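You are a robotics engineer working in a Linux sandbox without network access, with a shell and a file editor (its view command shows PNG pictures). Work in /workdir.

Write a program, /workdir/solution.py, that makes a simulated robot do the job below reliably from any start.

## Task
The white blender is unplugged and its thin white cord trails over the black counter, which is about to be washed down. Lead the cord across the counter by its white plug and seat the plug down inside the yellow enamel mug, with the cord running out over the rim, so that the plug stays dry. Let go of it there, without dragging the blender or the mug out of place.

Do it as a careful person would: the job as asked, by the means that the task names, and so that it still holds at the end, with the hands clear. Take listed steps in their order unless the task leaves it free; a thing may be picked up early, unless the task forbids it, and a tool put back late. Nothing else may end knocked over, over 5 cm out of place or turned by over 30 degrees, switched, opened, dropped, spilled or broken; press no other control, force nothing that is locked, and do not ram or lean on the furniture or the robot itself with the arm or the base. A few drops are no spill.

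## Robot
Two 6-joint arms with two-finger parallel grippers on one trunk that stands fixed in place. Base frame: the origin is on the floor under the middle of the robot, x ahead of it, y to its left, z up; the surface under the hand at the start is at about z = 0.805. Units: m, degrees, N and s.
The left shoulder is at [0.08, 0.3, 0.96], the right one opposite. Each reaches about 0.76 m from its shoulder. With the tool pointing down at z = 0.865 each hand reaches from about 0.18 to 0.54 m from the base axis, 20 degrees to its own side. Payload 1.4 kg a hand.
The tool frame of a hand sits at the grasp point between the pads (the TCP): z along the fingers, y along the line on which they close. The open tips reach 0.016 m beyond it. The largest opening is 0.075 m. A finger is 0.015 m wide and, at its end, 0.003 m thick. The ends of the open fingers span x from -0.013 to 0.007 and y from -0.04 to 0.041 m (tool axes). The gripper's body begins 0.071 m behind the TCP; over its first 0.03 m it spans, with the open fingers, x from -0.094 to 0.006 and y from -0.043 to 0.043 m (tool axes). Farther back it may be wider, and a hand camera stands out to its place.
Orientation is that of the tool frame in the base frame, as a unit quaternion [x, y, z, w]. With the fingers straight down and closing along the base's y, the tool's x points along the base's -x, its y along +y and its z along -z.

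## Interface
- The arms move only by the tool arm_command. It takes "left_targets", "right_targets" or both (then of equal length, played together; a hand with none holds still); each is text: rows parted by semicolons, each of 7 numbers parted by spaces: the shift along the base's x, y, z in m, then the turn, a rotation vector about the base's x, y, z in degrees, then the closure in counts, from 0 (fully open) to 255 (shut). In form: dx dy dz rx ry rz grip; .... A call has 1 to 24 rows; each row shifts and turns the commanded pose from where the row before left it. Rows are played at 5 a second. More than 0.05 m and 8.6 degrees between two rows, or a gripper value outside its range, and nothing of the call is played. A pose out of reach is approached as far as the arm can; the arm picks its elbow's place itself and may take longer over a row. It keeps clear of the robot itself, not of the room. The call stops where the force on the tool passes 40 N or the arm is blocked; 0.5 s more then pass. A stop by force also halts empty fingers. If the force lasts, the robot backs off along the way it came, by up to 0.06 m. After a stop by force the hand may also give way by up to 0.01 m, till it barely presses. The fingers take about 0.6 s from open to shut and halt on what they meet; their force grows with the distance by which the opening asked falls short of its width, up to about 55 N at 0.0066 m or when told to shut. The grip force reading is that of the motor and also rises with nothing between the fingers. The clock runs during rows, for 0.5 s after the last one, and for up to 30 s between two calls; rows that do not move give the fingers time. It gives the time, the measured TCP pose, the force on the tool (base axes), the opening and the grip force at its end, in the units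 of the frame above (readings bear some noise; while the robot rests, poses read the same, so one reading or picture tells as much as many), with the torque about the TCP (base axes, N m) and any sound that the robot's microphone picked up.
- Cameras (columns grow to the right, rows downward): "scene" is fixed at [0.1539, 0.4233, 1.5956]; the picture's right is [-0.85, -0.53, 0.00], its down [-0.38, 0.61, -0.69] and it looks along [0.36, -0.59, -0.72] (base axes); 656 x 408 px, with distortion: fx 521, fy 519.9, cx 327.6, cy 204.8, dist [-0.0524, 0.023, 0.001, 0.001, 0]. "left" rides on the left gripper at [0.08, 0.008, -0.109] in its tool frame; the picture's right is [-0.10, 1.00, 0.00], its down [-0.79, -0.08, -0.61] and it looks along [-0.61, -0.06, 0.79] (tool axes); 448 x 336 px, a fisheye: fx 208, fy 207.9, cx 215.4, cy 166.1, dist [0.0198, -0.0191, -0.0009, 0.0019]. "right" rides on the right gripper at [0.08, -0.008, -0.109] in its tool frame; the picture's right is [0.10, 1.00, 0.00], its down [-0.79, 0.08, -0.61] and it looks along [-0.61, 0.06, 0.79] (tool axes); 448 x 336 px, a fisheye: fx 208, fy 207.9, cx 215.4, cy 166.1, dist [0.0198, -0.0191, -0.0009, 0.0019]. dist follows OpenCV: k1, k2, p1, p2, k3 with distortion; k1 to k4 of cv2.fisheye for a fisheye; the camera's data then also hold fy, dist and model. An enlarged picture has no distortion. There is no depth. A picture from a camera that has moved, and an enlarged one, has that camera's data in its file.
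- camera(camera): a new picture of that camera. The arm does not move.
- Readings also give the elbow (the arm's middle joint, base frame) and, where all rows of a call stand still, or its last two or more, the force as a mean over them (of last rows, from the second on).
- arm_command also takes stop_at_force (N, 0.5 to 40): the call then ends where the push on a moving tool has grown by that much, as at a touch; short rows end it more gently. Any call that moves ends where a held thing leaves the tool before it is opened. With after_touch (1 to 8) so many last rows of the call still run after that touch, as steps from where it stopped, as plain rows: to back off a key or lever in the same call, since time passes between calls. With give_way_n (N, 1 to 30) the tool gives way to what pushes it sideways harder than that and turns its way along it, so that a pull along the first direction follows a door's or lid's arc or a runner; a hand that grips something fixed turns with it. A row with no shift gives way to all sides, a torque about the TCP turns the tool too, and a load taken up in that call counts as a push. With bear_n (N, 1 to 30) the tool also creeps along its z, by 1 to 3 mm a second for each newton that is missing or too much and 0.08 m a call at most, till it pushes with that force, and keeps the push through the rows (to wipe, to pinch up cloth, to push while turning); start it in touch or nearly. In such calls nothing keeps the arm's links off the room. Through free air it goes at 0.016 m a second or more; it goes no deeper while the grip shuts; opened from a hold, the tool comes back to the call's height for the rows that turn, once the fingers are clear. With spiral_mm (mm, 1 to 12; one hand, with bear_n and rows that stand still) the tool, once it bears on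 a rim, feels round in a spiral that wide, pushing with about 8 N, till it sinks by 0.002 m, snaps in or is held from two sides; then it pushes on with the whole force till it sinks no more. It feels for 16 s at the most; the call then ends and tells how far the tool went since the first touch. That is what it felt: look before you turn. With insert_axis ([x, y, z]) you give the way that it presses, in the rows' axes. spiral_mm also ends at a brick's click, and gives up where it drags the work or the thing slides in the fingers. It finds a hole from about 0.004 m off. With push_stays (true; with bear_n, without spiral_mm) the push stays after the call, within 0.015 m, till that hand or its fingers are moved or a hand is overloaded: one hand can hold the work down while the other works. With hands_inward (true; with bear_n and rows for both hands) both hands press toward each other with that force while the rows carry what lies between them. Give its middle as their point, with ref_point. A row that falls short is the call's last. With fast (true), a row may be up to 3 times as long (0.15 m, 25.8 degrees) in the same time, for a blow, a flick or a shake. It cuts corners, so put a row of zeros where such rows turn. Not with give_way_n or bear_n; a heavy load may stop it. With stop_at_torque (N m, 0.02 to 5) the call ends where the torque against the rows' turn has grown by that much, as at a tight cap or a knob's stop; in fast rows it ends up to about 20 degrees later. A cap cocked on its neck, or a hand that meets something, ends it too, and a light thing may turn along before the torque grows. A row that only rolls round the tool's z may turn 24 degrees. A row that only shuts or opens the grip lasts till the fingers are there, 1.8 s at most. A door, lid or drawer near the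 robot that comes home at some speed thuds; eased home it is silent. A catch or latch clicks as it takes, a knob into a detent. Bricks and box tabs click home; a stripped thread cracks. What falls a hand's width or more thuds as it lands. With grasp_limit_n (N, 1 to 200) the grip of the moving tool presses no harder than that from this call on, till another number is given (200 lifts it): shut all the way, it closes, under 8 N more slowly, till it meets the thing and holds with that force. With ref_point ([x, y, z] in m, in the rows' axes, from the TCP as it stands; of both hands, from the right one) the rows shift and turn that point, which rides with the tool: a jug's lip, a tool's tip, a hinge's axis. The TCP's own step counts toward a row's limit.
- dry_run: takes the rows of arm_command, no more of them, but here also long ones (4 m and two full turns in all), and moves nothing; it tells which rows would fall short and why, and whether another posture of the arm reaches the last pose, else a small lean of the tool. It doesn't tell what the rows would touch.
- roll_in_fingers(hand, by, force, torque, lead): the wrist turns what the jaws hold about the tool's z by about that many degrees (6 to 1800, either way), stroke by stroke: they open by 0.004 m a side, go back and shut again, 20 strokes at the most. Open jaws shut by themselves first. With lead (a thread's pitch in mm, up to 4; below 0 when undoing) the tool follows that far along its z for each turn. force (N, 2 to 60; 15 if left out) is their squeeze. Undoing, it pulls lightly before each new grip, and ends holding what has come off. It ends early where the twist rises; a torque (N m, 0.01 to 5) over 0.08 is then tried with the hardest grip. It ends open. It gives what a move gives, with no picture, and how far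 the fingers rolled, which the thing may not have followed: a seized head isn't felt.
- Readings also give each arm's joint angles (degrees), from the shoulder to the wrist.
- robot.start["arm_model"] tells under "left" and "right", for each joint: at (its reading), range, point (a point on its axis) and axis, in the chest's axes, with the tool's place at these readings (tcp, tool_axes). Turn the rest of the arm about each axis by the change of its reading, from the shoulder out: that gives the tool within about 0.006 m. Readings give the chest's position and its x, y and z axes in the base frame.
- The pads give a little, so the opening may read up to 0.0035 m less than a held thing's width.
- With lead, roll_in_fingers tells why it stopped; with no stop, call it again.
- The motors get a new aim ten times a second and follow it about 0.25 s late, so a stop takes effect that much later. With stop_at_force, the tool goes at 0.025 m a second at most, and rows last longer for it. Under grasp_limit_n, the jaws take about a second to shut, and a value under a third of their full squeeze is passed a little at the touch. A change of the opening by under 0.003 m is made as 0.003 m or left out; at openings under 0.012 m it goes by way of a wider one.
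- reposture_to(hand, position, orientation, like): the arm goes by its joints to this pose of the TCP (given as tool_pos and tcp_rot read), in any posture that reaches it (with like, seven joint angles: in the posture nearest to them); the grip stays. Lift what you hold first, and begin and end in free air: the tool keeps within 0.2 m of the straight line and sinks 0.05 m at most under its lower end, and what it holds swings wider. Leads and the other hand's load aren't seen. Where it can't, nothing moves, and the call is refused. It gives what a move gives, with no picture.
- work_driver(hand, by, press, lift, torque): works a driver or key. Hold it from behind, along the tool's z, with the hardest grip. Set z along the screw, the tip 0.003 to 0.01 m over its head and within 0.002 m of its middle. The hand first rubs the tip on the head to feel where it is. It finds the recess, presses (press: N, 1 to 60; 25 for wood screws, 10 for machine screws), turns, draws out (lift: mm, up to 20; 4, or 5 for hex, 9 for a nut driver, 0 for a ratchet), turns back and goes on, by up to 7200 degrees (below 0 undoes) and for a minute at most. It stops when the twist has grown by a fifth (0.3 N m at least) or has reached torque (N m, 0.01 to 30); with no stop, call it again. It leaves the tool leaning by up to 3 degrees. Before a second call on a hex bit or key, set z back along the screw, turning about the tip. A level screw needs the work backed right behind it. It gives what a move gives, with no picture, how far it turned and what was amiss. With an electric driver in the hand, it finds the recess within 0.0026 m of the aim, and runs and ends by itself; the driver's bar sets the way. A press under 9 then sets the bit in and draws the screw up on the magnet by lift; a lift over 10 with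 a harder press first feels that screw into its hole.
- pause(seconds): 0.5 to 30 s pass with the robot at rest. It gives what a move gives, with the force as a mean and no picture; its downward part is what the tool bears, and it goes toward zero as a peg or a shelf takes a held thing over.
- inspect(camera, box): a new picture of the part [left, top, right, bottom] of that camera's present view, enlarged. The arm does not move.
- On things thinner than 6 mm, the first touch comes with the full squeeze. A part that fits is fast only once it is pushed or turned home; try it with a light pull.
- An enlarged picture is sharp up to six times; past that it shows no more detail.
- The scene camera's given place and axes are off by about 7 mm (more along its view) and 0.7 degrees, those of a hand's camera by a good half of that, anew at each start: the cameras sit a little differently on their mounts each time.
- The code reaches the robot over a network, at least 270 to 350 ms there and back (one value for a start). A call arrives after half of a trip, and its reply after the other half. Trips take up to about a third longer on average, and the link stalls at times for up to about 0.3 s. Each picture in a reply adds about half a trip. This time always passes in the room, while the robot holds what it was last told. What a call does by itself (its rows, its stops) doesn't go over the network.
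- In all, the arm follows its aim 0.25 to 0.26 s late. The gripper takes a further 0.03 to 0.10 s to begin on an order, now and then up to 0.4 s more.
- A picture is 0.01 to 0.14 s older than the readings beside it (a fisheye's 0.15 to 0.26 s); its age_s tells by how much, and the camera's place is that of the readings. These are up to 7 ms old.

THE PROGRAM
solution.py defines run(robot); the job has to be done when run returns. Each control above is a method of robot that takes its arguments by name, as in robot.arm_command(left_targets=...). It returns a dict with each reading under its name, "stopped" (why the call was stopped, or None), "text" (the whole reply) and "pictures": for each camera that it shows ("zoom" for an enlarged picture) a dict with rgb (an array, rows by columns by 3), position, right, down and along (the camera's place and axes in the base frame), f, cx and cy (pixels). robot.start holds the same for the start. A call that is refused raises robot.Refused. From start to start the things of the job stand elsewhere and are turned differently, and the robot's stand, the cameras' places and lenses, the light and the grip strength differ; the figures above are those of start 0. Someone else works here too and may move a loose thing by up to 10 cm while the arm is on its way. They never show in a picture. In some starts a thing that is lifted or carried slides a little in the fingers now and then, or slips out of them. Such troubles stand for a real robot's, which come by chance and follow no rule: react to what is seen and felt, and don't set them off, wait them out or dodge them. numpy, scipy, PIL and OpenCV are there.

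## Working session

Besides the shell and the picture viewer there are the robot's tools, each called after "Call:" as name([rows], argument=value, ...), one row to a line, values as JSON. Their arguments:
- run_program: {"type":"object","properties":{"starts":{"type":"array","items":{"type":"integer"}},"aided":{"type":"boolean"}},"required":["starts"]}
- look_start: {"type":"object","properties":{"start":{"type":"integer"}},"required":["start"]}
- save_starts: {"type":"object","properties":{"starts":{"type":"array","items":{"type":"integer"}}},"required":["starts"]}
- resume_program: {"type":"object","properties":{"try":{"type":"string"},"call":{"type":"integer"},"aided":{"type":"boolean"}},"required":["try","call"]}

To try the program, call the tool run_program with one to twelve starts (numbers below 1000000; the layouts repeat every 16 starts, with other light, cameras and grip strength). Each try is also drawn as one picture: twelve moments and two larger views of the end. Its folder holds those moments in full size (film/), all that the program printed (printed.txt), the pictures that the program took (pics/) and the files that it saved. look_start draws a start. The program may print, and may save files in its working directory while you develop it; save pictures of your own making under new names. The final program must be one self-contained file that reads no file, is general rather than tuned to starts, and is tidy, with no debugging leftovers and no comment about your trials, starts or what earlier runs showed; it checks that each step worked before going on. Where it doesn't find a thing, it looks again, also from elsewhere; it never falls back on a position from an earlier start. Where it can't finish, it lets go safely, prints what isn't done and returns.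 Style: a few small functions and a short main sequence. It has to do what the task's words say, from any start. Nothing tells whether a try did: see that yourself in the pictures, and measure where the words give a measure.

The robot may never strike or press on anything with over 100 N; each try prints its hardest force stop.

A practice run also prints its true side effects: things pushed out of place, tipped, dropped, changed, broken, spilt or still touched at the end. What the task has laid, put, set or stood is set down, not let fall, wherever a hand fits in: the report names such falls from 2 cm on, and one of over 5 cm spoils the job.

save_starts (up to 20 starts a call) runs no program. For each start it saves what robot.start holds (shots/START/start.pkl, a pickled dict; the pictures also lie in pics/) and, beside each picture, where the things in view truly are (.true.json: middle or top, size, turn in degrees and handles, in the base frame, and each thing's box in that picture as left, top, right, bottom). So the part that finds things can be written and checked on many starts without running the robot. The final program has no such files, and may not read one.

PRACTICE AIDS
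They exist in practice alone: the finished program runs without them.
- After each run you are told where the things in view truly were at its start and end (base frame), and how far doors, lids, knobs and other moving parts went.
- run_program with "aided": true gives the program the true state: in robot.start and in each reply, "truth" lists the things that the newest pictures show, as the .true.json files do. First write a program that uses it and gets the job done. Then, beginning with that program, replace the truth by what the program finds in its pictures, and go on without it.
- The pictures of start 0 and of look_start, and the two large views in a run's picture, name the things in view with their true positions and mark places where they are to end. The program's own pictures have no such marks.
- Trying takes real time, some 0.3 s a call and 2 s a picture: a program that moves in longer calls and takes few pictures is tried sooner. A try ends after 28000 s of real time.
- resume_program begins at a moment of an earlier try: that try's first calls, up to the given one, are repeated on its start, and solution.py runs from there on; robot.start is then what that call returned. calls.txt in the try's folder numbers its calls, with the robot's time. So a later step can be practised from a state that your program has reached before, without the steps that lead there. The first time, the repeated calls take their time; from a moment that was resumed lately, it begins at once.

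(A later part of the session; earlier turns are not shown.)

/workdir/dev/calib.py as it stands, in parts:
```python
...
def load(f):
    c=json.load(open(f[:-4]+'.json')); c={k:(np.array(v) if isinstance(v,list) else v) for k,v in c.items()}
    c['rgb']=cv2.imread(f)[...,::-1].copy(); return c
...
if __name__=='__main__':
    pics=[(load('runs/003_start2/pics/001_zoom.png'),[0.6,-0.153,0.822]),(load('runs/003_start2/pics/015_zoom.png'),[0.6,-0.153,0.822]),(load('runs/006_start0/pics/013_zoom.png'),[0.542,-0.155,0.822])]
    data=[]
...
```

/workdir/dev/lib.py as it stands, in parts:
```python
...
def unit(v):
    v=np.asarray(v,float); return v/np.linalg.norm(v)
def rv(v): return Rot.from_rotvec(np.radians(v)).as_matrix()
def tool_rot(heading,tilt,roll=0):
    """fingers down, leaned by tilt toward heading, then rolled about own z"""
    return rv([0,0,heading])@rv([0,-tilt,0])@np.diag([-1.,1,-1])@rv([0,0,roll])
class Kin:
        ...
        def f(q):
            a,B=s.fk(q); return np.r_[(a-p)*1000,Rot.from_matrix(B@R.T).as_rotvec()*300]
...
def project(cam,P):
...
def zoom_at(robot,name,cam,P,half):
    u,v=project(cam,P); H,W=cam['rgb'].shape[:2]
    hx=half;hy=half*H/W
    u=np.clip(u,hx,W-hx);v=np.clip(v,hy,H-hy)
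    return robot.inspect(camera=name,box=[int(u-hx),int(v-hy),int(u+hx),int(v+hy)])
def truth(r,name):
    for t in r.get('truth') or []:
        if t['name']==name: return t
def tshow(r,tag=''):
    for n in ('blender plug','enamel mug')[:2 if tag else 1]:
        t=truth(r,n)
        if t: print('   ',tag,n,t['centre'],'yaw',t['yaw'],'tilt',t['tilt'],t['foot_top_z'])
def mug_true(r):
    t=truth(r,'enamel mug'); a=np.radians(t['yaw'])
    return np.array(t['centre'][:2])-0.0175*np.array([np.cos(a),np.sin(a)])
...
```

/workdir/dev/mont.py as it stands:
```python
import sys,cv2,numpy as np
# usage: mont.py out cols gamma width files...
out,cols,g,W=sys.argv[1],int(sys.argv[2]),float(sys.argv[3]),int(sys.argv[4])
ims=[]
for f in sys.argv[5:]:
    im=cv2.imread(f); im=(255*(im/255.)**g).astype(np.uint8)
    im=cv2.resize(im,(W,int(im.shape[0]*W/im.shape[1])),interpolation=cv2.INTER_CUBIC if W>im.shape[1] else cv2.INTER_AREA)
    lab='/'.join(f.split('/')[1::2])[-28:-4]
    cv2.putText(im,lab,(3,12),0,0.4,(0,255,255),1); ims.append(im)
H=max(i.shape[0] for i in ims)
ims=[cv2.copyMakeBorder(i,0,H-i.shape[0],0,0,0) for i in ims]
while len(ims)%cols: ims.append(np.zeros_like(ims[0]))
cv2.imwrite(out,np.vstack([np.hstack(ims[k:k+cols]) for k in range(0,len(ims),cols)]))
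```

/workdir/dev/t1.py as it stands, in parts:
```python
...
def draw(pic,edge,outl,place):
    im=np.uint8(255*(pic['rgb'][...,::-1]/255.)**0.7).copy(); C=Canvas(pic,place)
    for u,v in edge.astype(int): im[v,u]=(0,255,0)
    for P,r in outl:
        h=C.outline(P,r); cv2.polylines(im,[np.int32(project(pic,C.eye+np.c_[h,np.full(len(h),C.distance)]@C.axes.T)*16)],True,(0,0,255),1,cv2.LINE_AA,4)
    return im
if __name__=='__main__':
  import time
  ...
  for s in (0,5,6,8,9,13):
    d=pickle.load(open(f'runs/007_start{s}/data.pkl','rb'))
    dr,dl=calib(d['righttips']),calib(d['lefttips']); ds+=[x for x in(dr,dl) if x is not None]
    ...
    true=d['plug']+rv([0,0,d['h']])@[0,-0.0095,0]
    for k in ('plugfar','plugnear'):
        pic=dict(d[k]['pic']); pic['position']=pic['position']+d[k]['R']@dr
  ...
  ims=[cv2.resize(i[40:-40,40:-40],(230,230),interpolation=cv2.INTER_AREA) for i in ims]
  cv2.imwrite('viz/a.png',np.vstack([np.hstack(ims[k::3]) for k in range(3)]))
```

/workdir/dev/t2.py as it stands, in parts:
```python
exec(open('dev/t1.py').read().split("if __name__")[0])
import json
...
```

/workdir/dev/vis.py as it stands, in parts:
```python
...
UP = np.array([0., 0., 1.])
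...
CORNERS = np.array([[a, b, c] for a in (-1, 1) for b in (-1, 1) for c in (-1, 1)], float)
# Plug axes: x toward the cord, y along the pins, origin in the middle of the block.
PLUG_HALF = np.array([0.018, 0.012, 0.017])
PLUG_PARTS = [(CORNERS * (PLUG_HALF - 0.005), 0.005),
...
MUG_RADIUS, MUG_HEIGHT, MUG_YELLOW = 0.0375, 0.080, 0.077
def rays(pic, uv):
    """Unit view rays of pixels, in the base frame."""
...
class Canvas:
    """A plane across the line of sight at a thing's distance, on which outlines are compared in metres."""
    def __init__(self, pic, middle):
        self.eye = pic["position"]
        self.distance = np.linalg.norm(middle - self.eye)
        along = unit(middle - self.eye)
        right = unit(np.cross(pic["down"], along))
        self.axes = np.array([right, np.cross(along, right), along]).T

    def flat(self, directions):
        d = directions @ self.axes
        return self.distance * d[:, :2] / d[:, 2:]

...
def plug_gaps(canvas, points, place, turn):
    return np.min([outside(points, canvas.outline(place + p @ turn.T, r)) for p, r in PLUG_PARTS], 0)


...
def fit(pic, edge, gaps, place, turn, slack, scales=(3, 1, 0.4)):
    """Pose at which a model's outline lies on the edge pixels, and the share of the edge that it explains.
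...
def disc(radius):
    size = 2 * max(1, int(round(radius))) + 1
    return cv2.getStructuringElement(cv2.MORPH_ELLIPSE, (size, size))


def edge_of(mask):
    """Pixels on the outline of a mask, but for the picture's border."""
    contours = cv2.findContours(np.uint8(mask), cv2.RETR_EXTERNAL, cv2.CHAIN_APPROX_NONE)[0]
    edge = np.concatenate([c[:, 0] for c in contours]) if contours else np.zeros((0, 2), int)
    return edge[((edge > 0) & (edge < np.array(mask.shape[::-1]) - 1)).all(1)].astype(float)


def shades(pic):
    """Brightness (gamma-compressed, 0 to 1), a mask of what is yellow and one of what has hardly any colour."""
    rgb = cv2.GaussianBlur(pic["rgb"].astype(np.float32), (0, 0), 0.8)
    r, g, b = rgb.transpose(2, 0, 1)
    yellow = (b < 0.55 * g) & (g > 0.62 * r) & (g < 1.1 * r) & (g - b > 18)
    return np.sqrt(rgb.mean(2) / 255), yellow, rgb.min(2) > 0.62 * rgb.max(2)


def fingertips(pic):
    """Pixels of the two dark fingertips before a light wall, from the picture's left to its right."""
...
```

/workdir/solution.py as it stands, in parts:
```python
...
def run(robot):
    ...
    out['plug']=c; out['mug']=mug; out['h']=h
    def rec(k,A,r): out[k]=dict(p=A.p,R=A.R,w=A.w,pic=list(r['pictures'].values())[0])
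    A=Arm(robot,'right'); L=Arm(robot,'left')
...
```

```bash
cd /workdir; sed -i 's/^MUG_RADIUS, MUG_HEIGHT, MUG_YELLOW = .*/MUG_RADIUS, MUG_HEIGHT, MUG_YELLOW = 0.039, 0.081, 0.0785/' dev/vis.py; cat > dev/t3.py <<'EOF'
exec(open('dev/t1.py').read().split("if __name__")[0])
from calib import load
data=[];ims=[]
def add(pic,true,k,frac=0.4):
    b,y,grey=shades(pic); px=pic['f']/np.linalg.norm(true-pic['position'])
    lo,hi=np.percentile(b,50),np.percentile(b[grey],98)
    m=np.uint8((b>lo+frac*(hi-lo))&grey)
    u,v=project(pic,true); yy,xx=np.indices(m.shape)
    D=cv2.distanceTransform(m,cv2.DIST_L2,3)*(np.hypot(xx-u,yy-v)<0.035*px); v,u=np.unravel_index(D.argmax(),D.shape)
    L=cv2.connectedComponents(m)[1]; e=edge_of(L==L[v,u]); e=e[np.hypot(*(e-[u,v]).T)<0.036*px]
    g=pic['position']+rays(pic,[u,v])[0]*np.linalg.norm(true-pic['position'])
    p,R,sc=fit(pic,e,plug_gaps,g,np.eye(3),np.array([50,50,50,5,5,30]))
    C=Canvas(pic,p); data.append((k,pic,true,C,C.flat(rays(pic,e[::max(1,len(e)//200)])),p,R))
    print(k,round(sc,2),'ratio',np.linalg.norm(p-pic['position'])/np.linalg.norm(true-pic['position']),np.degrees(Rot.from_matrix(R).as_rotvec()))
    if k=='scene': ims.append(cv2.resize(draw(pic,e,[(p+P@R.T,r) for P,r in PLUG_PARTS],p),(656,410)))
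for s in (0,5,6,8,9,13):
    d=pickle.load(open(f'runs/007_start{s}/data.pkl','rb')); add(d['plugnear']['pic'],d['plug']-[0,0.0095,0],'hand');add(d['plugfar']['pic'],d['plug']-[0,0.0095,0],'far')
add(load('runs/003_start2/pics/001_zoom.png'),np.array([0.6,-0.1625,0.822]),'scene',0.15)
add(load('runs/006_start0/pics/013_zoom.png'),np.array([0.542,-0.1645,0.822]),'scene',0.25)
cv2.imwrite('viz/a.png',np.hstack(ims))
def res(x):
    global PLUG_PARTS
    a,b,c,r,pl,pz=x[:6]/1000
    PLUG_PARTS=[(CORNERS*(np.array([a,b,c])-r),r)]+[(np.array([[0,0,s*pz],[0,pl,s*pz]]),0.002) for s in(1,-1)]+PLUG_PARTS[3:]
    o=[np.full(100,x[2]-17)]
    for i,(k,pic,true,C,q,p,R) in enumerate(data):
        y=x[6+6*i:12+6*i]; o.append(1000*plug_gaps(C,q,p+y[:3]/1000,rv(y[3:])@R))
    return np.concatenate(o)
x=least_squares(res,np.r_[18,12,17,5,29,9.5,np.zeros(6*len(data))],loss='cauchy',f_scale=0.25,max_nfev=25).x
np.set_printoptions(precision=2)
print(x[:6],np.median(abs(res(x))))
for i,(k,pic,true,C,q,p,R) in enumerate(data):
    y=x[6+6*i:12+6*i]; P=p+y[:3]/1000; print(k,(P-true)*1000,round(np.linalg.norm(P-pic['position'])/np.linalg.norm(true-pic['position']),3))
EOF
python3 dev/t3.py
```

```text
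hand 0.8 ratio 1.0735247520654572 [-2.6  1.4  0.4]
far 0.82 ratio 1.0553238089850001 [-2.2 -0.6  1.1]
hand 0.85 ratio 1.012500978775835 [ 1.3 -1.1 -1.4]
far 0.85 ratio 1.0145899941132148 [ 1.5 -1.8 -0.9]
hand 0.88 ratio 1.0534794614504246 [-5.3  5.5  1.4]
far 0.86 ratio 1.0207101351893442 [-3.5  4.3  3.9]
hand 0.91 ratio 0.9950265677829395 [ 1.   4.3 -3.8]
far 0.87 ratio 0.99981380031912 [ 0.3  3.5 -4. ]
hand 0.84 ratio 1.0615340091022825 [ 2.5  0.7 -1.6]
far 0.81 ratio 1.0502521699773166 [ 2.3 -0.6 -1.8]
hand 0.85 ratio 1.0075285937958127 [-0.8  1.6  1.4]
far 0.79 ratio 1.019682356690023 [-1.8 -1.6  0.1]
scene 0.64 ratio 1.0259714336144377 [-1.   0.1 -2.2]
scene 0.71 ratio 1.0161215393575838 [-7.2 -0.9  2.3]
[18.4  12.29 17.02  5.8  29.98 10.05] 0.13479281887459824
hand [17.94  0.34 -1.99] 1.083
far [23.19  6.89 -8.14] 1.062
hand [ 8.74 11.33  8.18] 1.02
far [15.42 17.31  6.93] 1.023
hand [  4.    -7.26 -15.26] 1.06
far [ -4.91   0.1  -24.99] 1.031
hand [-10.42  -4.2  -12.74] 0.999
far [-16.16  -7.75 -14.55] 1.003
hand [14.67 11.32 -0.29] 1.071
far [18.34 17.14 -5.31] 1.057
hand [ 2.41 -0.33  0.99] 1.009
far [15.41 10.06 -0.47] 1.03
scene [-15.23 -20.84 -20.33] 1.032
scene [ -9.1  -22.68 -23.03] 1.025
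```

View /workdir/viz/a.png

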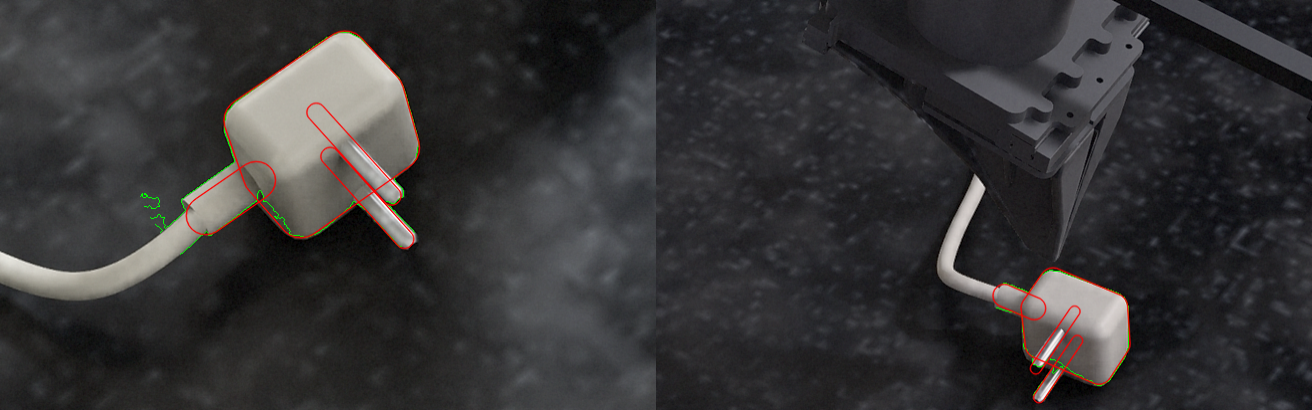

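```bash
cd /workdir; python3 - <<'EOF'
s=open('dev/vis.py').read()
a=s.index('PLUG_HALF ='); b=s.index('MUG_RADIUS,')
s=s[:a]+'''PLUG_HALF = np.array([0.018, 0.012, 0.0166])
PLUG_PARTS = [(CORNERS * (PLUG_HALF - 0.0057), 0.0057),
              (np.array([[0, 0, 0.0097], [0, 0.0292, 0.0097]]), 0.002),
              (np.array([[0, 0, -0.0097], [0, 0.0292, -0.0097]]), 0.002),
              (np.array([[0.018, 0, 0], [0.031, 0, 0]]), 0.0043)]
'''+s[b:]
open('dev/vis.py','w').write(s)
EOF
cat > dev/mot.py <<'EOF'
# ---------------------------------------------------------------- arm
class Hand:
    """One arm: its readings, its commanded pose, its kinematics and its camera."""

    def __init__(self, robot, side):
        self.robot, self.side = robot, side
        model, joints = robot.start["arm_model"][side], [0, 1, 3, 4, 5, 6]
        chest = np.array(robot.start["chest position"])
        self.zero, self.limits = (np.array(model[k])[joints] for k in ("at", "range"))
        self.axes = np.array([unit(model["axis"][j]) for j in joints])
        self.pivots = np.array(model["point"])[joints] + chest
        self.home = np.array(model["tcp"]) + chest, np.array(model["tool_axes"]).T
        self.camera_shift, self.grip = np.zeros(3), 0
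        self.read(robot.start)
        self.aim, self.aim_turn = self.place.copy(), self.turn.copy()

    def read(self, reply):
        self.place = np.array(reply[self.side + "_tool_pos"])
        self.turn = Rot.from_quat(reply[self.side + "_tcp_rot"]).as_matrix()
        self.width = reply[self.side + "_grip_width"]
        self.force = np.array(reply[self.side + "_force"])
        self.last = reply

    def pose_at(self, angles):
        turn, shift = np.eye(3), np.zeros(3)
        for step, pivot in zip(rv(self.axes * (angles - self.zero)[:, None]), self.pivots):
            shift, turn = shift + turn @ (pivot - step @ pivot), turn @ step
        return turn @ self.home[0] + shift, turn @ self.home[1]

    def reaches(self, place, turn):
        """Whether the pose can be taken with the elbow still bent and no joint at its stop."""
        def miss(angles):
            p, r = self.pose_at(angles)
            return np.r_[1000 * (p - place), 5 * turn_between(r, turn)]
        low, high = self.limits[:, 0] + [4, 4, 22, 4, 4, 4], self.limits[:, 1] - 4
        return least_squares(miss, self.zero, bounds=(low, high), ftol=1e-3, max_nfev=30).cost < 0.5

    def heading_to(self, place):
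        return heading_of(place - self.pivots[0])

    def move(self, place=None, turn=None, opening=None, step=0.03, rest=0, **options):
        """Command a straight move; returns why it was stopped, or None."""
        place = self.aim if place is None else np.asarray(place, float)
        turn = self.aim_turn if turn is None else turn
        if opening is not None:
            self.grip = int(np.clip(round(255 * (1 - opening / 0.075)), 0, 255))
        change = np.r_[place - self.aim, turn_between(self.aim_turn, turn)]
        count = int(np.ceil(max(1, np.linalg.norm(change[:3]) / step, np.linalg.norm(change[3:]) / 6)))
        rows = [change / count] * count + [np.zeros(6)] * rest
        for k in range(0, len(rows), 24):
            text = "; ".join(" ".join(f"{x:.5f}" for x in row) + f" {self.grip}" for row in rows[k:k + 24])
            reply = self.robot.arm_command(**{self.side + "_targets": text}, **options)
            self.read(reply)
            if reply["stopped"]:
                print('STOP', reply['stopped'])
                self.aim, self.aim_turn = self.place.copy(), self.turn.copy()
                return reply["stopped"]
        self.aim, self.aim_turn = place.copy(), turn.copy()

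    def settle(self, place, turn=None, within=0.001, tries=5, **options):
        """Move, then make up for the sag and friction of the soft joints."""
        stopped = self.move(place, turn, rest=1, **options)
        for _ in range(tries):
            if stopped or np.linalg.norm(place - self.place) < within:
                break
            stopped = self.move(self.aim + 0.85 * (place - self.place), rest=1)
        return stopped

    def picture(self, at=None, span=None):
        """The hand camera's whole view, or an enlarged one of so many metres round a place."""
        pic = self.robot.camera(camera=self.side) if at is None else None
        if at is None:
            self.view = pic["pictures"][self.side]
            self.view_pose = self.place.copy(), self.turn.copy()
            pic = self.view
        else:
            seen_from = self.view_pose[0] + self.view_pose[1] @ self.turn.T @ (at - self.place - self.turn @ self.camera_shift)
            pic = enlarge(self.robot, self.side, self.view, seen_from, span)
        return {**pic, "position": pic["position"] + self.turn @ self.camera_shift}


def enlarge(robot, camera, view, place, span):
    half = max(20, 0.5 * span * view["f"] / np.linalg.norm(place - view["position"]))
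    size = np.array(view["rgb"].shape[1::-1])
    half = min(half, size[1] / 2)
    middle = np.clip(project(view, place), half, size - half)
    return robot.inspect(camera=camera, box=[int(x) for x in np.r_[middle - half, middle + half]])["pictures"]["zoom"]


def turn_between(a, b):
    return np.degrees(Rot.from_matrix(b @ a.T).as_rotvec())


def heading_of(v):
    return np.degrees(np.arctan2(v[1], v[0]))


def finger_points(opening):
    """Points along the outer edges of both wedge-shaped fingers, in tool axes."""
    back = np.linspace(0, 0.06, 41)
    y = opening / 2 + np.interp(back, [0, 0.027, 0.068], [0.003, 0.008, 0.024])
    return np.concatenate([np.c_[x, side * y, 0.016 - back]
                           for x in (np.full(41, 0.007), -0.007 - 0.87 * back) for side in (-1, 1)])
EOF
cat > dev/ex.py <<'EOF'
import pickle
np.set_printoptions(precision=4,suppress=True,linewidth=200)
def tip_shift(H,pic,e=0.0013):
    t=fingertips(pic); d=rays(pic,t)@H.turn; eye=(pic['position']-H.place)@H.turn
    P=np.array([[0.0065,s*(H.width/2+e),0.016] for s in(-1,1)])
    M=[np.eye(3)-np.outer(a,a) for a in d]
    return np.linalg.solve(sum(M),sum(m@p for m,p in zip(M,P)))-eye
def calibrate(H,both=False):
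    H.move([0.45,-0.28 if H.side=='right' else 0.28,1.15],tool_rot(0,78),step=0.045); H.picture()
    pic=H.picture(H.place+H.turn@[0.003,0,0.005],0.115)
    if both:
        a=[tip_shift(H,pic,e) for e in (0.0013,0.002)]
        H.move(opening=0.03,rest=3); pic=H.picture(H.place+H.turn@[0.003,0,0.005],0.05)
        print('cal',np.array(a)*1000,np.array([tip_shift(H,pic,e) for e in (0.0013,0.002)])*1000,H.width)
        H.move(opening=0.075); H.camera_shift=a[0]
    else: H.camera_shift=tip_shift(H,pic)
def see_plug(H,guess,R0,slack=(50,50,20,5,5,30)):
    pic=H.picture(guess,0.10); b,y,grey=shades(pic); px=pic['f']/np.linalg.norm(guess-pic['position'])
    lo,hi=np.percentile(b,30),np.percentile(b[grey],98)
    m=np.uint8((b>lo+0.4*(hi-lo))&grey)
    u,v=project(pic,guess); yy,xx=np.indices(m.shape)
    D=cv2.distanceTransform(m,cv2.DIST_L2,3)*(np.hypot(xx-u,yy-v)<0.025*px); v,u=np.unravel_index(D.argmax(),D.shape)
    L=cv2.connectedComponents(m)[1]; e=edge_of(L==L[v,u]); e=e[np.hypot(*(e-[u,v]).T)<0.04*px]
    g=pic['position']+rays(pic,[u,v])[0]*np.linalg.norm(guess-pic['position'])
    return fit(pic,e,plug_gaps,g,R0,np.array(slack))
def see_mug(H,guess):
    pic=H.picture(guess-[0,0,0.035],0.17); y=shades(pic)[1]; px=pic['f']/np.linalg.norm(guess-pic['position'])
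    y=cv2.morphologyEx(np.uint8(y),cv2.MORPH_OPEN,disc(0.006*px)); v,u=np.nonzero(y)
    g=pic['position']+rays(pic,[u.mean(),v.mean()])[0]*np.linalg.norm(guess-[0,0,0.04]-pic['position'])+[0,0,0.045]
    return fit(pic,edge_of(y),mug_gaps,g,np.eye(3),np.array([50,50,20,5,5,1]))
def snap(H,tag,at=None,hand=False):
    S=H.robot.start['pictures']['scene']
    r=zoom_at(H.robot,'scene',S,H.place if at is None else at,0.115*S['f']/np.linalg.norm(H.place-S['position']))
    t,m=truth(r,'blender plug'),truth(r,'enamel mug')
    print(tag,H.place,'err',np.round((H.place-H.aim)*1000),'w',H.width,'f',H.force,'| plug',t and (t['centre'],t['foot_top_z']),'mug',m and (m['centre'],m['yaw'],m['tilt']))
    if hand: H.picture()
def least_tilt(H,p,heading,lo=0):
    for t in range(lo,80,3):
        if H.reaches(p,tool_rot(heading,t)): return t
def grasp_pose(p,R,tilt,depth=0.0,clear=0.0045):
    a=np.radians(tilt); turn=R@tool_rot(0,tilt)
    corner=p+R@[clear/np.cos(a)+(0.0097-depth)*np.tan(a),0,depth]
    return corner-turn@[0.007,0,0.016],turn
def pick(H,c,force=20,depth=0.0,tilt=None):
    tilt=least_tilt(H,c+[0.012,-0.01,0.02],0) if tilt is None else tilt
    H.move(c+[-0.06,-0.01,0.12],tool_rot(0,tilt+12),step=0.045)
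    H.settle(c+[-0.01,-0.01,0.06],tool_rot(0,tilt+3),tries=0)
    p,R,sc=see_plug(H,c-[0,0.0095,0],np.eye(3)); print('plug',(p-c+[0,0.0095,0])*1000,turn_between(np.eye(3),R),sc,'tilt',tilt)
    tilt+=max(0,turn_between(np.eye(3),R)[1])
    g,T=grasp_pose(p,R,tilt,depth); H.settle(g+[0,0,0.012],T,opening=0.07,step=0.015,within=0.002)
    p2,R,sc=see_plug(H,p,R); print('plug',(p2-p)*1000,turn_between(np.eye(3),R),sc)
    g,T=grasp_pose(p2,R,tilt,depth); H.settle(g,T,step=0.01); print('at',(H.place-g)*1000)
    H.move(opening=0,grasp_limit_n=force,rest=2)
    return H.turn.T@(p2-H.place),H.turn.T@R
def way_down(turn,opening,held,room=0.036):
    P=np.r_[finger_points(opening),held]@turn.T; out=[]
    for z in np.arange(0.03,-0.06,-0.002):
        Q=P[P[:,2]+z<0.0]
        if len(Q)<3: continue
        (x,y),r=cv2.minEnclosingCircle(np.float32(Q[:,:2]*1000))
        if r/1000>room or Q[:,2].min()+z<-0.075: break
        out.append([-x/1000,-y/1000,z,r/1000])
    return np.array(out)
def plug_points(p,R):
    return p+np.r_[CORNERS*(PLUG_HALF-0.002),[[0,0.031,0.01],[0,0.031,-0.01],[0.036,0,0]]]@R.T
EOF
cat > dev/e6.py <<'EOF'
def run(robot):
    c=np.array(truth(robot.start,'blender plug')['centre']); mug=np.r_[mug_true(robot.start),0.886]
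    H=Hand(robot,'right'); calibrate(H,True)
    hp,hR=pick(H,c); snap(H,'shut',hand=True)
    T=H.aim_turn
    H.move(H.aim+[-0.01,0,0.04],step=0.01); snap(H,'up')
    p,R,sc=see_plug(H,H.place+H.turn@hp,H.turn@hR,(10,10,10,10,10,10)); print('held',hp,H.turn.T@(p-H.place),turn_between(hR,H.turn.T@R),sc)
    hp,hR=H.turn.T@(p-H.place),H.turn.T@R
    hd=H.heading_to(mug); T=tool_rot(hd,48)
    H.move([c[0]-0.02,c[1]+0.02,0.96],tool_rot(hd/2,40),step=0.02)
    H.settle(mug+[-0.015,-0.01,0.06],T,step=0.02,tries=1)
    m,M,sc=see_mug(H,mug); print('mug',(m-mug)*1000,turn_between(np.eye(3),M),sc)
    W=way_down(M.T@T,0.031,plug_points(hp,hR)); print(W[::4]*1000,W[-1]*1000)
    H.settle(m+M@np.r_[W[-1,:2],0.04],within=0.0015); snap(H,'over',hand=True)
    for z in (0.02,0.0,W[-1,2]):
        H.settle(m+M@np.r_[W[-1,:2],z],step=0.005,tries=2,within=0.0015); snap(H,'z%.3f'%z)
    H.move(opening=0.031,rest=3); snap(H,'open')
    H.move(H.aim+[0,0,0.07],step=0.008); snap(H,'out')
    H.move(H.aim+[-0.1,-0.1,0.02]); snap(H,'end',mug,hand=True)
EOF
cat > dev/mk.sh <<'EOF'
cat dev/lib.py dev/vis.py dev/mot.py dev/ex.py dev/$1.py > solution.py
EOF
sh dev/mk.sh e6
```

```text
(no output)
```

Call:
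run_program(starts=[0], aided=true)

```text
start 0: the program ran to its end; ended at 68 s after 53 calls; force stops 0; side effects: none; picture: runs/008_start0/film.png
truly, at the start (base frame, m): blender plug middle [0.55, -0.153, 0.822], turned 95.0 degrees; enamel mug middle [0.559, 0.07, 0.845], turned 51.0 degrees; corner cupboard door bolt middle [0.372, 0.21, 0.657], slid to 0.0 (shut 0.0, open 0.03); slice of bread middle [0.449, -0.57, 0.825]; slice of bread middle [0.449, -0.57, 0.812]; coffee maker switch middle [0.7, 0.214, 0.821], turned to -12.0 degrees (shut -12.0, open 12.0); corner cupboard latch middle [0.37, 0.133, 0.604], turned to -0.0 degrees (shut 0.0, open 90.0); coffee carafe middle [0.762, 0.211, 0.904], turned -144.0 degrees; aluminium beaker middle [0.52, -0.685, 0.86], turned -90.0 degrees; sandwich press switch middle [0.629, -0.63, 0.833], turned to -7.0 degrees (shut -7.0, open 7.0); blender cord middle [0.79, -0.208, 0.815]; sandwich press plate middle [0.743, -0.52, 0.898], turned to -0.0 degrees (shut 0.0, open 100.0); big water bottle middle [0.795, 0.447, 0.982], turned -84.0 degrees; sandwich press middle [0.766, -0.52, 0.839], turned -90.0 degrees; blender dial middle [0.703, 0.001, 0.872], turned to 0.0 degrees (shut 0.0, open 100.0); coffee maker middle [0.81, 0.229, 0.955], turned -82.0 degrees
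truly, at the end (base frame, m): blender plug middle [0.543, 0.074, 0.856], turned -150.0 degrees; enamel mug middle [0.56, 0.073, 0.845], turned 38.0 degrees; corner cupboard door bolt middle [0.372, 0.21, 0.657], slid to 0.0 (shut 0.0, open 0.03); blender dial middle [0.703, 0.001, 0.872], turned to 0.0 degrees (shut 0.0, open 100.0); coffee maker switch middle [0.7, 0.214, 0.821], turned to -12.0 degrees (shut -12.0, open 12.0); blender cord middle [0.739, -0.098, 0.823]; corner cupboard latch middle [0.37, 0.133, 0.604], turned to -0.0 degrees (shut 0.0, open 90.0); blender rotor middle [0.8, 0.015, 0.987], turned to 0.0 degrees (shut 0.0, open 360.0); blender middle [0.8, 0.015, 0.893], turned -82.0 degrees; blender jug middle [0.797, 0.045, 1.079], turned 96.0 degrees; coffee carafe middle [0.762, 0.211, 0.904], turned -144.0 degrees; big water bottle middle [0.795, 0.447, 0.982], turned -84.0 degrees; blender lid middle [0.8, 0.014, 1.203], turned -81.0 degrees; coffee maker middle [0.81, 0.229, 0.955], turned -82.0 degrees
truly, parts that move: corner cupboard door bolt slides from 0 (shut) to 30 (open) mm: 0 at the start, 0 to 0 on the way, 0 at the end; coffee maker switch turns from -12 (shut) to 12 (open) degrees: -12 at the start, -12 to -12 on the way, -12 at the end; corner cupboard latch turns from 0 (shut) to 90 (open) degrees: -0 at the start, -0 to -0 on the way, -0 at the end; sandwich press switch turns from -7 (shut) to 7 (open) degrees: -7 at the start, -7 to -7 on the way, -7 at the end; sandwich press plate turns from 0 (shut) to 100 (open) degrees: -0 at the start, -0 to -0 on the way, -0 at the end; blender dial turns from 0 (shut) to 100 (open) degrees: 0 at the start, 0 to 0 on the way, 0 at the end; blender rotor turns from 0 (shut) to 360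 (open) degrees: 0 at the start, 0 to 0 on the way, 0 at the end; coffee maker lid turns from 0 (shut) to 93 (open) degrees: -0 at the start, -0 to -0 on the way, -0 at the end
cal [[ 6.0661 -0.4103 -2.633 ]
 [ 7.518  -0.5483 -4.9646]] [[ 4.8029 -0.0714 -0.948 ]
 [ 8.2323 -0.3975 -6.4911]] 0.0296
plug [ 3.8465 -0.1532 -3.0135] [-1.6775 -2.3142  1.1358] 0.7853107344632768 tilt 12
plug [-0.0979 -0.3976 -0.6366] [-1.7332 -2.002   1.1692] 0.8433734939759037
at [-0.3204  0.4265  0.6101]
shut [ 0.5629 -0.1621  0.8372] err [-1.  1.  3.] w 0.0234 f [ 3.3  1.  -0.1] | plug ([0.549, -0.154, 0.823], [0.806, 0.84]) mug ([0.559, 0.07, 0.845], 51.0, 0)
up [ 0.5504 -0.1646  0.8623] err [ -3.  -1. -12.] w 0.0238 f [-3.6 -1.2 -2.9] | plug ([0.538, -0.158, 0.837], [0.82, 0.855]) mug ([0.559, 0.07, 0.845], 51.0, 0)
held [ 0.0135 -0.0002  0.0161] [ 0.0149 -0.0012  0.0257] [-0.1594 -1.2814 -0.7209] 0.8131868131868132
mug [4.4627 6.9831 3.7732] [-0.4455 -3.1562  0.1647] 0.9271844660194175
[[ -8.3331 -16.908   30.      22.6358]
 [ -3.2397  -8.9866  22.      26.4411]
 [ -3.2397  -8.9866  14.      26.4411]
 [ -5.7516  -8.5033   6.      28.1717]
 [ -4.6863  -4.5137  -2.      31.1219]
 [ -2.7237   0.2971 -10.      35.529 ]] [ -2.7237   0.2971 -10.      35.529 ]
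over [0.548  0.0645 0.93  ] err [-2. -2.  1.] w 0.0234 f [1.9 0.7 0.9] | plug ([0.544, 0.069, 0.899], [0.875, 0.924]) mug ([0.559, 0.07, 0.845], 51.0, 0)
z0.020 [0.5483 0.0639 0.9098] err [-4. -2. -2.] w 0.0234 f [-6.5 -4.8 -1.6] | plug ([0.543, 0.068, 0.879], [0.854, 0.904]) mug ([0.559, 0.07, 0.845], 51.0, 0)
z0.000 [0.5509 0.0642 0.8914] err [-2.  0.  8.] w 0.0234 f [-4.9 -3.1  0.5] | plug ([0.546, 0.07, 0.861], [0.836, 0.886]) mug ([0.561, 0.072, 0.846], 51.0, 3)
z-0.010 [0.5554 0.0677 0.8876] err [10.  9. 25.] w 0.0234 f [2.4 3.1 4.1] | plug ([0.553, 0.074, 0.858], [0.833, 0.883]) mug ([0.564, 0.074, 0.848], 48.0, 7)
open [0.5539 0.0668 0.8836] err [ 8.  8. 21.] w 0.0304 f [3.8 1.8 3.2] | plug ([0.544, 0.075, 0.855], [0.825, 0.886]) mug ([0.561, 0.075, 0.845], 40.0, 0)
out [0.5433 0.0585 0.9184] err [ -2.   0. -14.] w 0.0304 f [-0.2 -0.6 -2.5] | plug ([0.543, 0.074, 0.856], [0.824, 0.887]) mug ([0.56, 0.073, 0.845], 38.0, 0)
end [ 0.446  -0.039   0.9486] err [ 0.  3. -4.] w 0.0304 f [5.7 4.6 1.1] | plug ([0.543, 0.074, 0.856], [0.824, 0.887]) mug ([0.56, 0.073, 0.845], 38.0, 0)
```

```bash
cd /workdir; P=runs/008_start0/pics; python3 - <<'EOF'
import glob,cv2,numpy as np,json
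fs=sorted(glob.glob('runs/008_start0/pics/*zoom.png'))
sc=[f for f in fs if json.load(open(f[:-4]+'.json'))['position'][2]>1.3]
import os
os.system('python3 dev/mont.py viz/a.png 3 0.6 440 '+' '.join(sc))
EOF
```

```text
(no output)
```

View /workdir/viz/a.png

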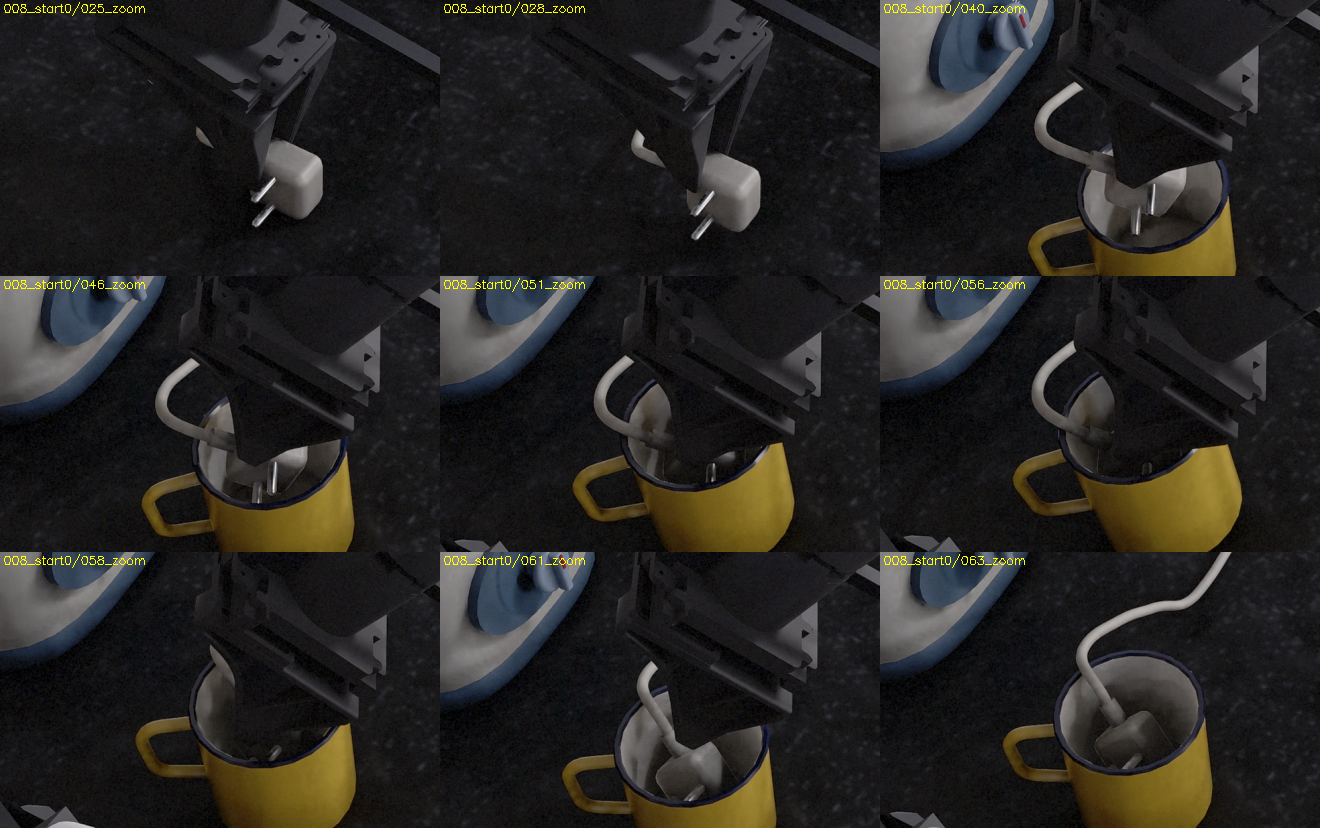

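```bash
cd /workdir; sed -i 's/def tip_shift(H,pic,e=0.0013)/def tip_shift(H,pic,e=0.0017)/' dev/ex.py; cat > dev/e7.py <<'EOF'
def run(robot):
    S=robot.camera(camera='scene'); robot.start['pictures']['scene']=S['pictures']['scene']
    mug=np.r_[mug_true(S),0.886]; c=np.array(truth(S,'blender plug')['centre'])
    H=Hand(robot,'left'); calibrate(H)
    hd=H.heading_to(mug); tl=least_tilt(H,mug+[0,0,0.03],hd,20); T=tool_rot(hd,tl); print(tl)
    H.move(mug+[-0.05,0.03,0.12],tool_rot(hd,tl+10),opening=0,step=0.04)
    H.settle(mug+[-0.015,0.01,0.06],tool_rot(hd,tl+4),tries=1); H.picture()
    m,M,sc=see_mug(H,mug); print('mug',(m-mug)*1000,turn_between(np.eye(3),M),sc)
    tip=T@[0,0,0.016]
    for z in (0.01,-0.02,-0.032,-0.042):
        H.settle(m+M@np.r_[(c-mug)[:2]*0.6,z]-tip,T,step=0.005,tries=2,within=0.0015); snap(H,'z%.3f'%z)
    H.move(H.aim+[0,0,0.09],step=0.008); snap(H,'out')
    H.move(H.aim+[-0.1,0.15,0.0]); snap(H,'end',mug)
    robot.pause(seconds=10); snap(H,'end',mug)
EOF
sh dev/mk.sh e7; tail -2 runs/008_start0/calls.txt; cat > dev/sc.py <<'EOF'
import glob,json,os,sys
fs=sorted(glob.glob(f'runs/{sys.argv[1]}/pics/*zoom.png'))
sc=[f for f in fs if json.load(open(f[:-4]+'.json'))['position'][2]>1.3]
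if len(sys.argv)>3: sc=[sc[int(i)] for i in sys.argv[3:]]
os.system(f'python3 dev/mont.py viz/a.png {sys.argv[2]} 0.55 {1200//int(sys.argv[2])} '+' '.join(sc))
EOF
```

```text
52 66.7 s inspect
53 67.2 s camera
```

Call:
resume_program(try="008_start0", call=53, aided=true)

```text
start 0: the program ran to its end; ended at 124 s after 30 calls; force stops 2, the hardest at 47 N; side effects: none; picture: runs/009_start0/film.png
truly, at the start (base frame, m): blender plug middle [0.55, -0.153, 0.822], turned 95.0 degrees; enamel mug middle [0.559, 0.07, 0.845], turned 51.0 degrees; corner cupboard door bolt middle [0.372, 0.21, 0.657], slid to 0.0 (shut 0.0, open 0.03); slice of bread middle [0.449, -0.57, 0.825]; slice of bread middle [0.449, -0.57, 0.812]; coffee maker switch middle [0.7, 0.214, 0.821], turned to -12.0 degrees (shut -12.0, open 12.0); corner cupboard latch middle [0.37, 0.133, 0.604], turned to -0.0 degrees (shut 0.0, open 90.0); coffee carafe middle [0.762, 0.211, 0.904], turned -144.0 degrees; aluminium beaker middle [0.52, -0.685, 0.86], turned -90.0 degrees; sandwich press switch middle [0.629, -0.63, 0.833], turned to -7.0 degrees (shut -7.0, open 7.0); blender cord middle [0.79, -0.208, 0.815]; sandwich press plate middle [0.743, -0.52, 0.898], turned to -0.0 degrees (shut 0.0, open 100.0); big water bottle middle [0.795, 0.447, 0.982], turned -84.0 degrees; sandwich press middle [0.766, -0.52, 0.839], turned -90.0 degrees; blender dial middle [0.703, 0.001, 0.872], turned to 0.0 degrees (shut 0.0, open 100.0); coffee maker middle [0.81, 0.229, 0.955], turned -82.0 degrees
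truly, at the end (base frame, m): blender plug middle [0.589, 0.053, 0.851], turned -163.0 degrees; enamel mug middle [0.605, 0.053, 0.845], turned 35.0 degrees; coffee maker switch middle [0.7, 0.214, 0.821], turned to -12.0 degrees (shut -12.0, open 12.0); blender dial middle [0.703, 0.001, 0.872], turned to 0.0 degrees (shut 0.0, open 100.0); coffee carafe middle [0.762, 0.211, 0.904], turned -144.0 degrees; corner cupboard door bolt middle [0.372, 0.21, 0.657], slid to 0.0 (shut 0.0, open 0.03); blender cord middle [0.752, -0.116, 0.824]; coffee maker middle [0.81, 0.229, 0.955], turned -82.0 degrees; corner cupboard latch middle [0.37, 0.133, 0.604], turned to -0.0 degrees (shut 0.0, open 90.0); blender rotor middle [0.8, 0.015, 0.987], turned to 0.0 degrees (shut 0.0, open 360.0); blender middle [0.8, 0.015, 0.893], turned -82.0 degrees; blender jug middle [0.797, 0.045, 1.079], turned 96.0 degrees; coffee maker lid middle [0.816, 0.23, 1.113], turned to -0.0 degrees (shut 0.0, open 93.0); big water bottle middle [0.795, 0.447, 0.982], turned -84.0 degrees; blender lid middle [0.8, 0.014, 1.203], turned -81.0 degrees
truly, parts that move: corner cupboard door bolt slides from 0 (shut) to 30 (open) mm: 0 at the start, 0 to 0 on the way, 0 at the end; coffee maker switch turns from -12 (shut) to 12 (open) degrees: -12 at the start, -12 to -12 on the way, -12 at the end; corner cupboard latch turns from 0 (shut) to 90 (open) degrees: -0 at the start, -0 to -0 on the way, -0 at the end; sandwich press switch turns from -7 (shut) to 7 (open) degrees: -7 at the start, -7 to -7 on the way, -7 at the end; sandwich press plate turns from 0 (shut) to 100 (open) degrees: -0 at the start, -0 to -0 on the way, -0 at the end; blender dial turns from 0 (shut) to 100 (open) degrees: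 0 at the start, 0 to 0 on the way, 0 at the end; blender rotor turns from 0 (shut) to 360 (open) degrees: 0 at the start, 0 to 0 on the way, 0 at the end; coffee maker lid turns from 0 (shut) to 93 (open) degrees: -0 at the start, -0 to -0 on the way, -0 at the end
23
mug [ -2.4134  -4.4468 -73.0903] [-6.7366 -7.0926 -0.0555] 0.4083333333333333
z0.010 [0.5496 0.0616 0.8565] err [ 27. -14.  58.] w 0.0 f [ 0.9 -0.1 13.6] | plug ([0.566, 0.06, 0.83], [0.809, 0.85]) mug ([0.572, 0.071, 0.845], 35.0, 0)
z-0.020 [0.5559 0.0552 0.8468] err [ 53. -30. 122.] w 0.0 f [-7.5  3.8 33.2] | plug ([0.575, 0.053, 0.832], [0.813, 0.851]) mug ([0.579, 0.066, 0.848], 38.0, 4)
STOP stopped in row 3 (left hand): the force on the tool passed its limit at 47 N (the readings are from after the stop); the commanded pose is now the measured one
z-0.032 [0.5706 0.049  0.8642] err [0. 0. 0.] w 0.0 f [-4.7  3.6  2.5] | plug ([0.58, 0.049, 0.833], [0.811, 0.854]) mug ([0.587, 0.06, 0.845], 36.0, 0)
STOP stopped in row 2 (left hand): the force on the tool passed its limit at 40 N (the readings are from after the stop); the commanded pose is now the measured one
z-0.042 [0.5851 0.0424 0.86  ] err [0. 0. 0.] w 0.0 f [-0.3  0.   1.2] | plug ([0.599, 0.041, 0.83], [0.81, 0.85]) mug ([0.605, 0.053, 0.845], 36.0, 0)
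out [0.5834 0.0447 0.9504] err [-2.  2.  0.] w 0.0 f [-0.9  0.7 -0.4] | plug ([0.589, 0.053, 0.851], [0.82, 0.881]) mug ([0.605, 0.053, 0.845], 35.0, 0)
end [0.4828 0.1919 0.9422] err [-2. -1. -8.] w 0.0 f [ 7.9 -2.   0.7] | plug ([0.589, 0.053, 0.851], [0.82, 0.881]) mug ([0.605, 0.053, 0.845], 35.0, 0)
end [0.4828 0.1919 0.9422] err [-2. -1. -8.] w 0.0 f [ 7.9 -2.   0.7] | plug ([0.589, 0.053, 0.851], [0.82, 0.881]) mug ([0.605, 0.053, 0.845], 35.0, 0)
```

```bash
cd /workdir; python3 dev/sc.py 009_start0 3 0 3 5; cp viz/a.png viz/b.png; python3 - <<'EOF'
import glob,json,os
fs=sorted(glob.glob('runs/009_start0/pics/*zoom.png'))
h=[f for f in fs if json.load(open(f[:-4]+'.json'))['position'][2]<1.3]+sorted(glob.glob('runs/009_start0/pics/*left.png'))[-1:]
os.system('python3 dev/mont.py viz/a.png 3 0.6 400 '+' '.join(h[-3:]))
import cv2,numpy as np
cv2.imwrite('viz/a.png',np.vstack([cv2.imread('viz/b.png'),cv2.imread('viz/a.png')]))
EOF
```

```text
(no output)
```

View /workdir/viz/a.png

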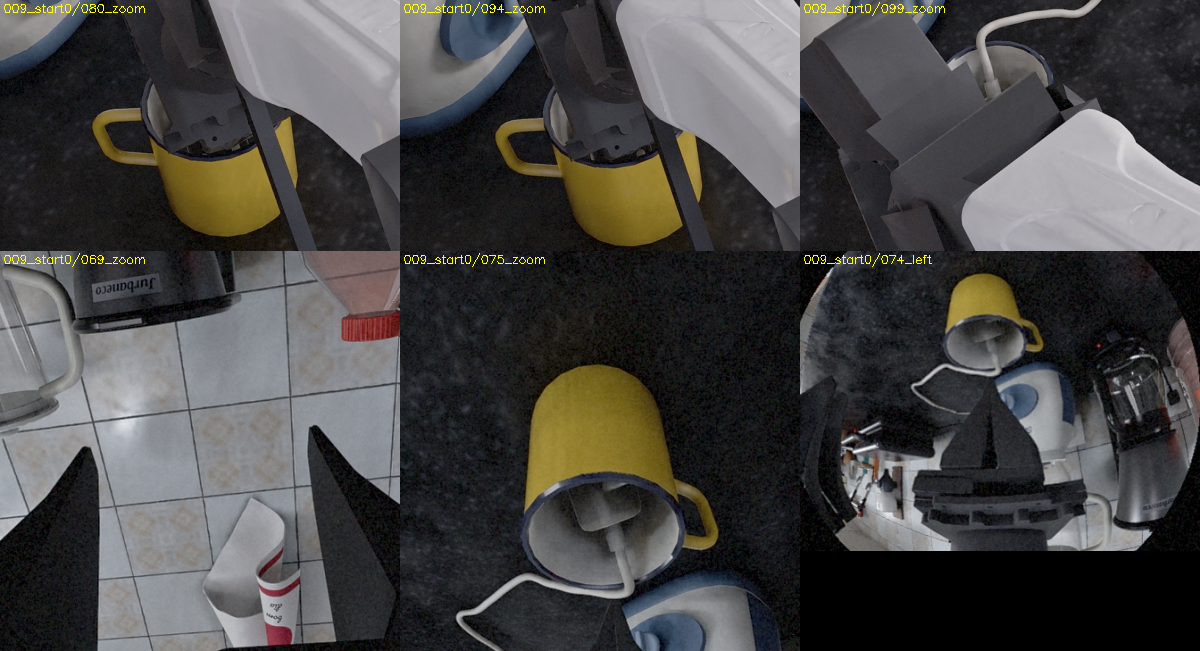

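```bash
cd /workdir; python3 - <<'EOF'
s=open('dev/vis.py').read()
s+='''

def fit_mug(pic, mask):
    """Middle of the rim, axes and score of the mug whose yellow wall is this mask."""
    v, u = np.nonzero(mask)
    sight = rays(pic, np.c_[u, v][::7])
    ray = unit(sight.mean(0))
    across = sight @ unit(np.cross(ray, UP))
    wall = pic["position"] + ray * MUG_RADIUS / (0.5 * np.ptp(across))
    fits = [fit(pic, edge_of(mask), mug_gaps, wall + height * UP, np.eye(3), np.array([50, 50, 50, 5, 5, 1]))
            for height in (0.045, 0.06, 0.075)]
    return max(fits, key=lambda f: f[2])
'''
open('dev/vis.py','w').write(s)
s=open('dev/ex.py').read()
a=s.index("; v,u=np.nonzero(y)\n    g=pic['position']+rays(pic,[u.mean()"); b=s.index('def snap')
s=s[:a]+"\n    n,L,st,_=cv2.connectedComponentsWithStats(y); r=fit_mug(pic,L==1+st[1:,4].argmax()); assert r[2]>0.6,r\n    return r\n"+s[b:]
open('dev/ex.py','w').write(s)
EOF
cat > dev/t4.py <<'EOF'
exec(open('dev/t1.py').read().split("if __name__")[0])
from calib import load
def go(pic,true):
    px=pic['f']/np.linalg.norm(true-pic['position'])
    y=cv2.morphologyEx(np.uint8(shades(pic)[1]),cv2.MORPH_OPEN,disc(0.006*px)); n,L,st,_=cv2.connectedComponentsWithStats(y)
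    p,R,sc=fit_mug(pic,L==1+st[1:,4].argmax()); print((p-true)*1000,np.degrees(Rot.from_matrix(R).as_rotvec()),round(sc,2))
go(load('runs/009_start0/pics/075_zoom.png'),np.array([0.546,0.062,0.886]))
for s in (0,5,6,8,9,13):
    d=pickle.load(open(f'runs/007_start{s}/data.pkl','rb')); go(d['mugfar']['pic'],d['mug']+[0,0,0.041])
EOF
python3 dev/t4.py; grep -n "" runs/008_start0/calls.txt | sed -n 14,30p | cut -d: -f2 | tr '\n' ';'
cat > dev/e8.py <<'EOF'
def run(robot):
    c=np.array(truth(robot.start,'blender plug')['centre']); mug=np.r_[mug_true(robot.start),0.886]
    H=Hand(robot,'right'); calibrate(H)
    hp,hR=pick(H,c,depth=-0.002)
    def held(tag):
        nonlocal hp,hR
        p,R,sc=see_plug(H,H.place+H.turn@hp,H.turn@hR,(10,10,10,10,10,10)); hp,hR=H.turn.T@(p-H.place),H.turn.T@R
        print(tag,H.place,np.round(hp*1000,1),np.round(turn_between(tool_rot(0,0).T,hR)),round(sc,2),H.width,H.last['right_grasp_force'])
    print(hp); held('shut')
    for k in range(3): H.move(H.aim+[-0.002,0,0.018],step=0.006); held('up')
    hd=H.heading_to(mug); T=tool_rot(hd,75)
    H.move([c[0]-0.02,c[1]+0.02,0.97],tool_rot(hd/2,50),step=0.02)
    H.settle(mug+[-0.015,-0.01,0.075],tool_rot(hd,55),step=0.02,tries=1)
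    m,M,sc=see_mug(H,mug); print('mug',(m-mug)*1000,turn_between(np.eye(3),M),sc)
    W=way_down(M.T@T,0.031,plug_points(hp,hR),0.033); print(W[-1]*1000)
    H.settle(m+M@np.r_[W[-1,:2],0.045],T,within=0.0015); snap(H,'over',hand=True)
    H.settle(m+M@W[-1,:3],step=0.005,tries=2,within=0.0015); snap(H,'down',hand=True)
    H.move(opening=0.034,rest=3); snap(H,'open')
    H.move(H.aim+[0,0,0.04]-0.05*T[:,2],step=0.008)
    H.move(H.aim+[-0.05,-0.1,0.05]); snap(H,'end',mug)
EOF
sh dev/mk.sh e8
```

```text
[-2.3 -2.2 -0.6] [-2.1  0.5 -0.1] 0.82
[ 6.8  8.  -6. ] [-0.8 -1.9 -0.1] 0.95
[ 4.5 11.5 17.7] [ 2.6 -3.3 -0.1] 0.95
[-29.6 -11.5 -22.7] [-2.   1.8 -0. ] 0.9
[-16.3 -14.1  -6.9] [0.8 1.5 0.4] 0.71
[15.5  6.6 14.3] [ 3.7 -1.9  0. ] 0.91
[-7.3  7.2 12. ] [ 0.5 -3.1  0.1] 0.9
14 20.0 s arm_command;15 21.2 s arm_command;16 21.6 s inspect;17 23.2 s arm_command;18 24.4 s arm_command;19 29.0 s arm_command;20 29.3 s inspect;21 29.8 s camera;22 31.8 s arm_command;23 32.1 s inspect;24 32.6 s inspect;25 34.8 s arm_command;26 37.6 s arm_command;27 38.8 s arm_command;28 39.1 s inspect;29 40.7 s arm_command;30 41.9 s arm_command;
```

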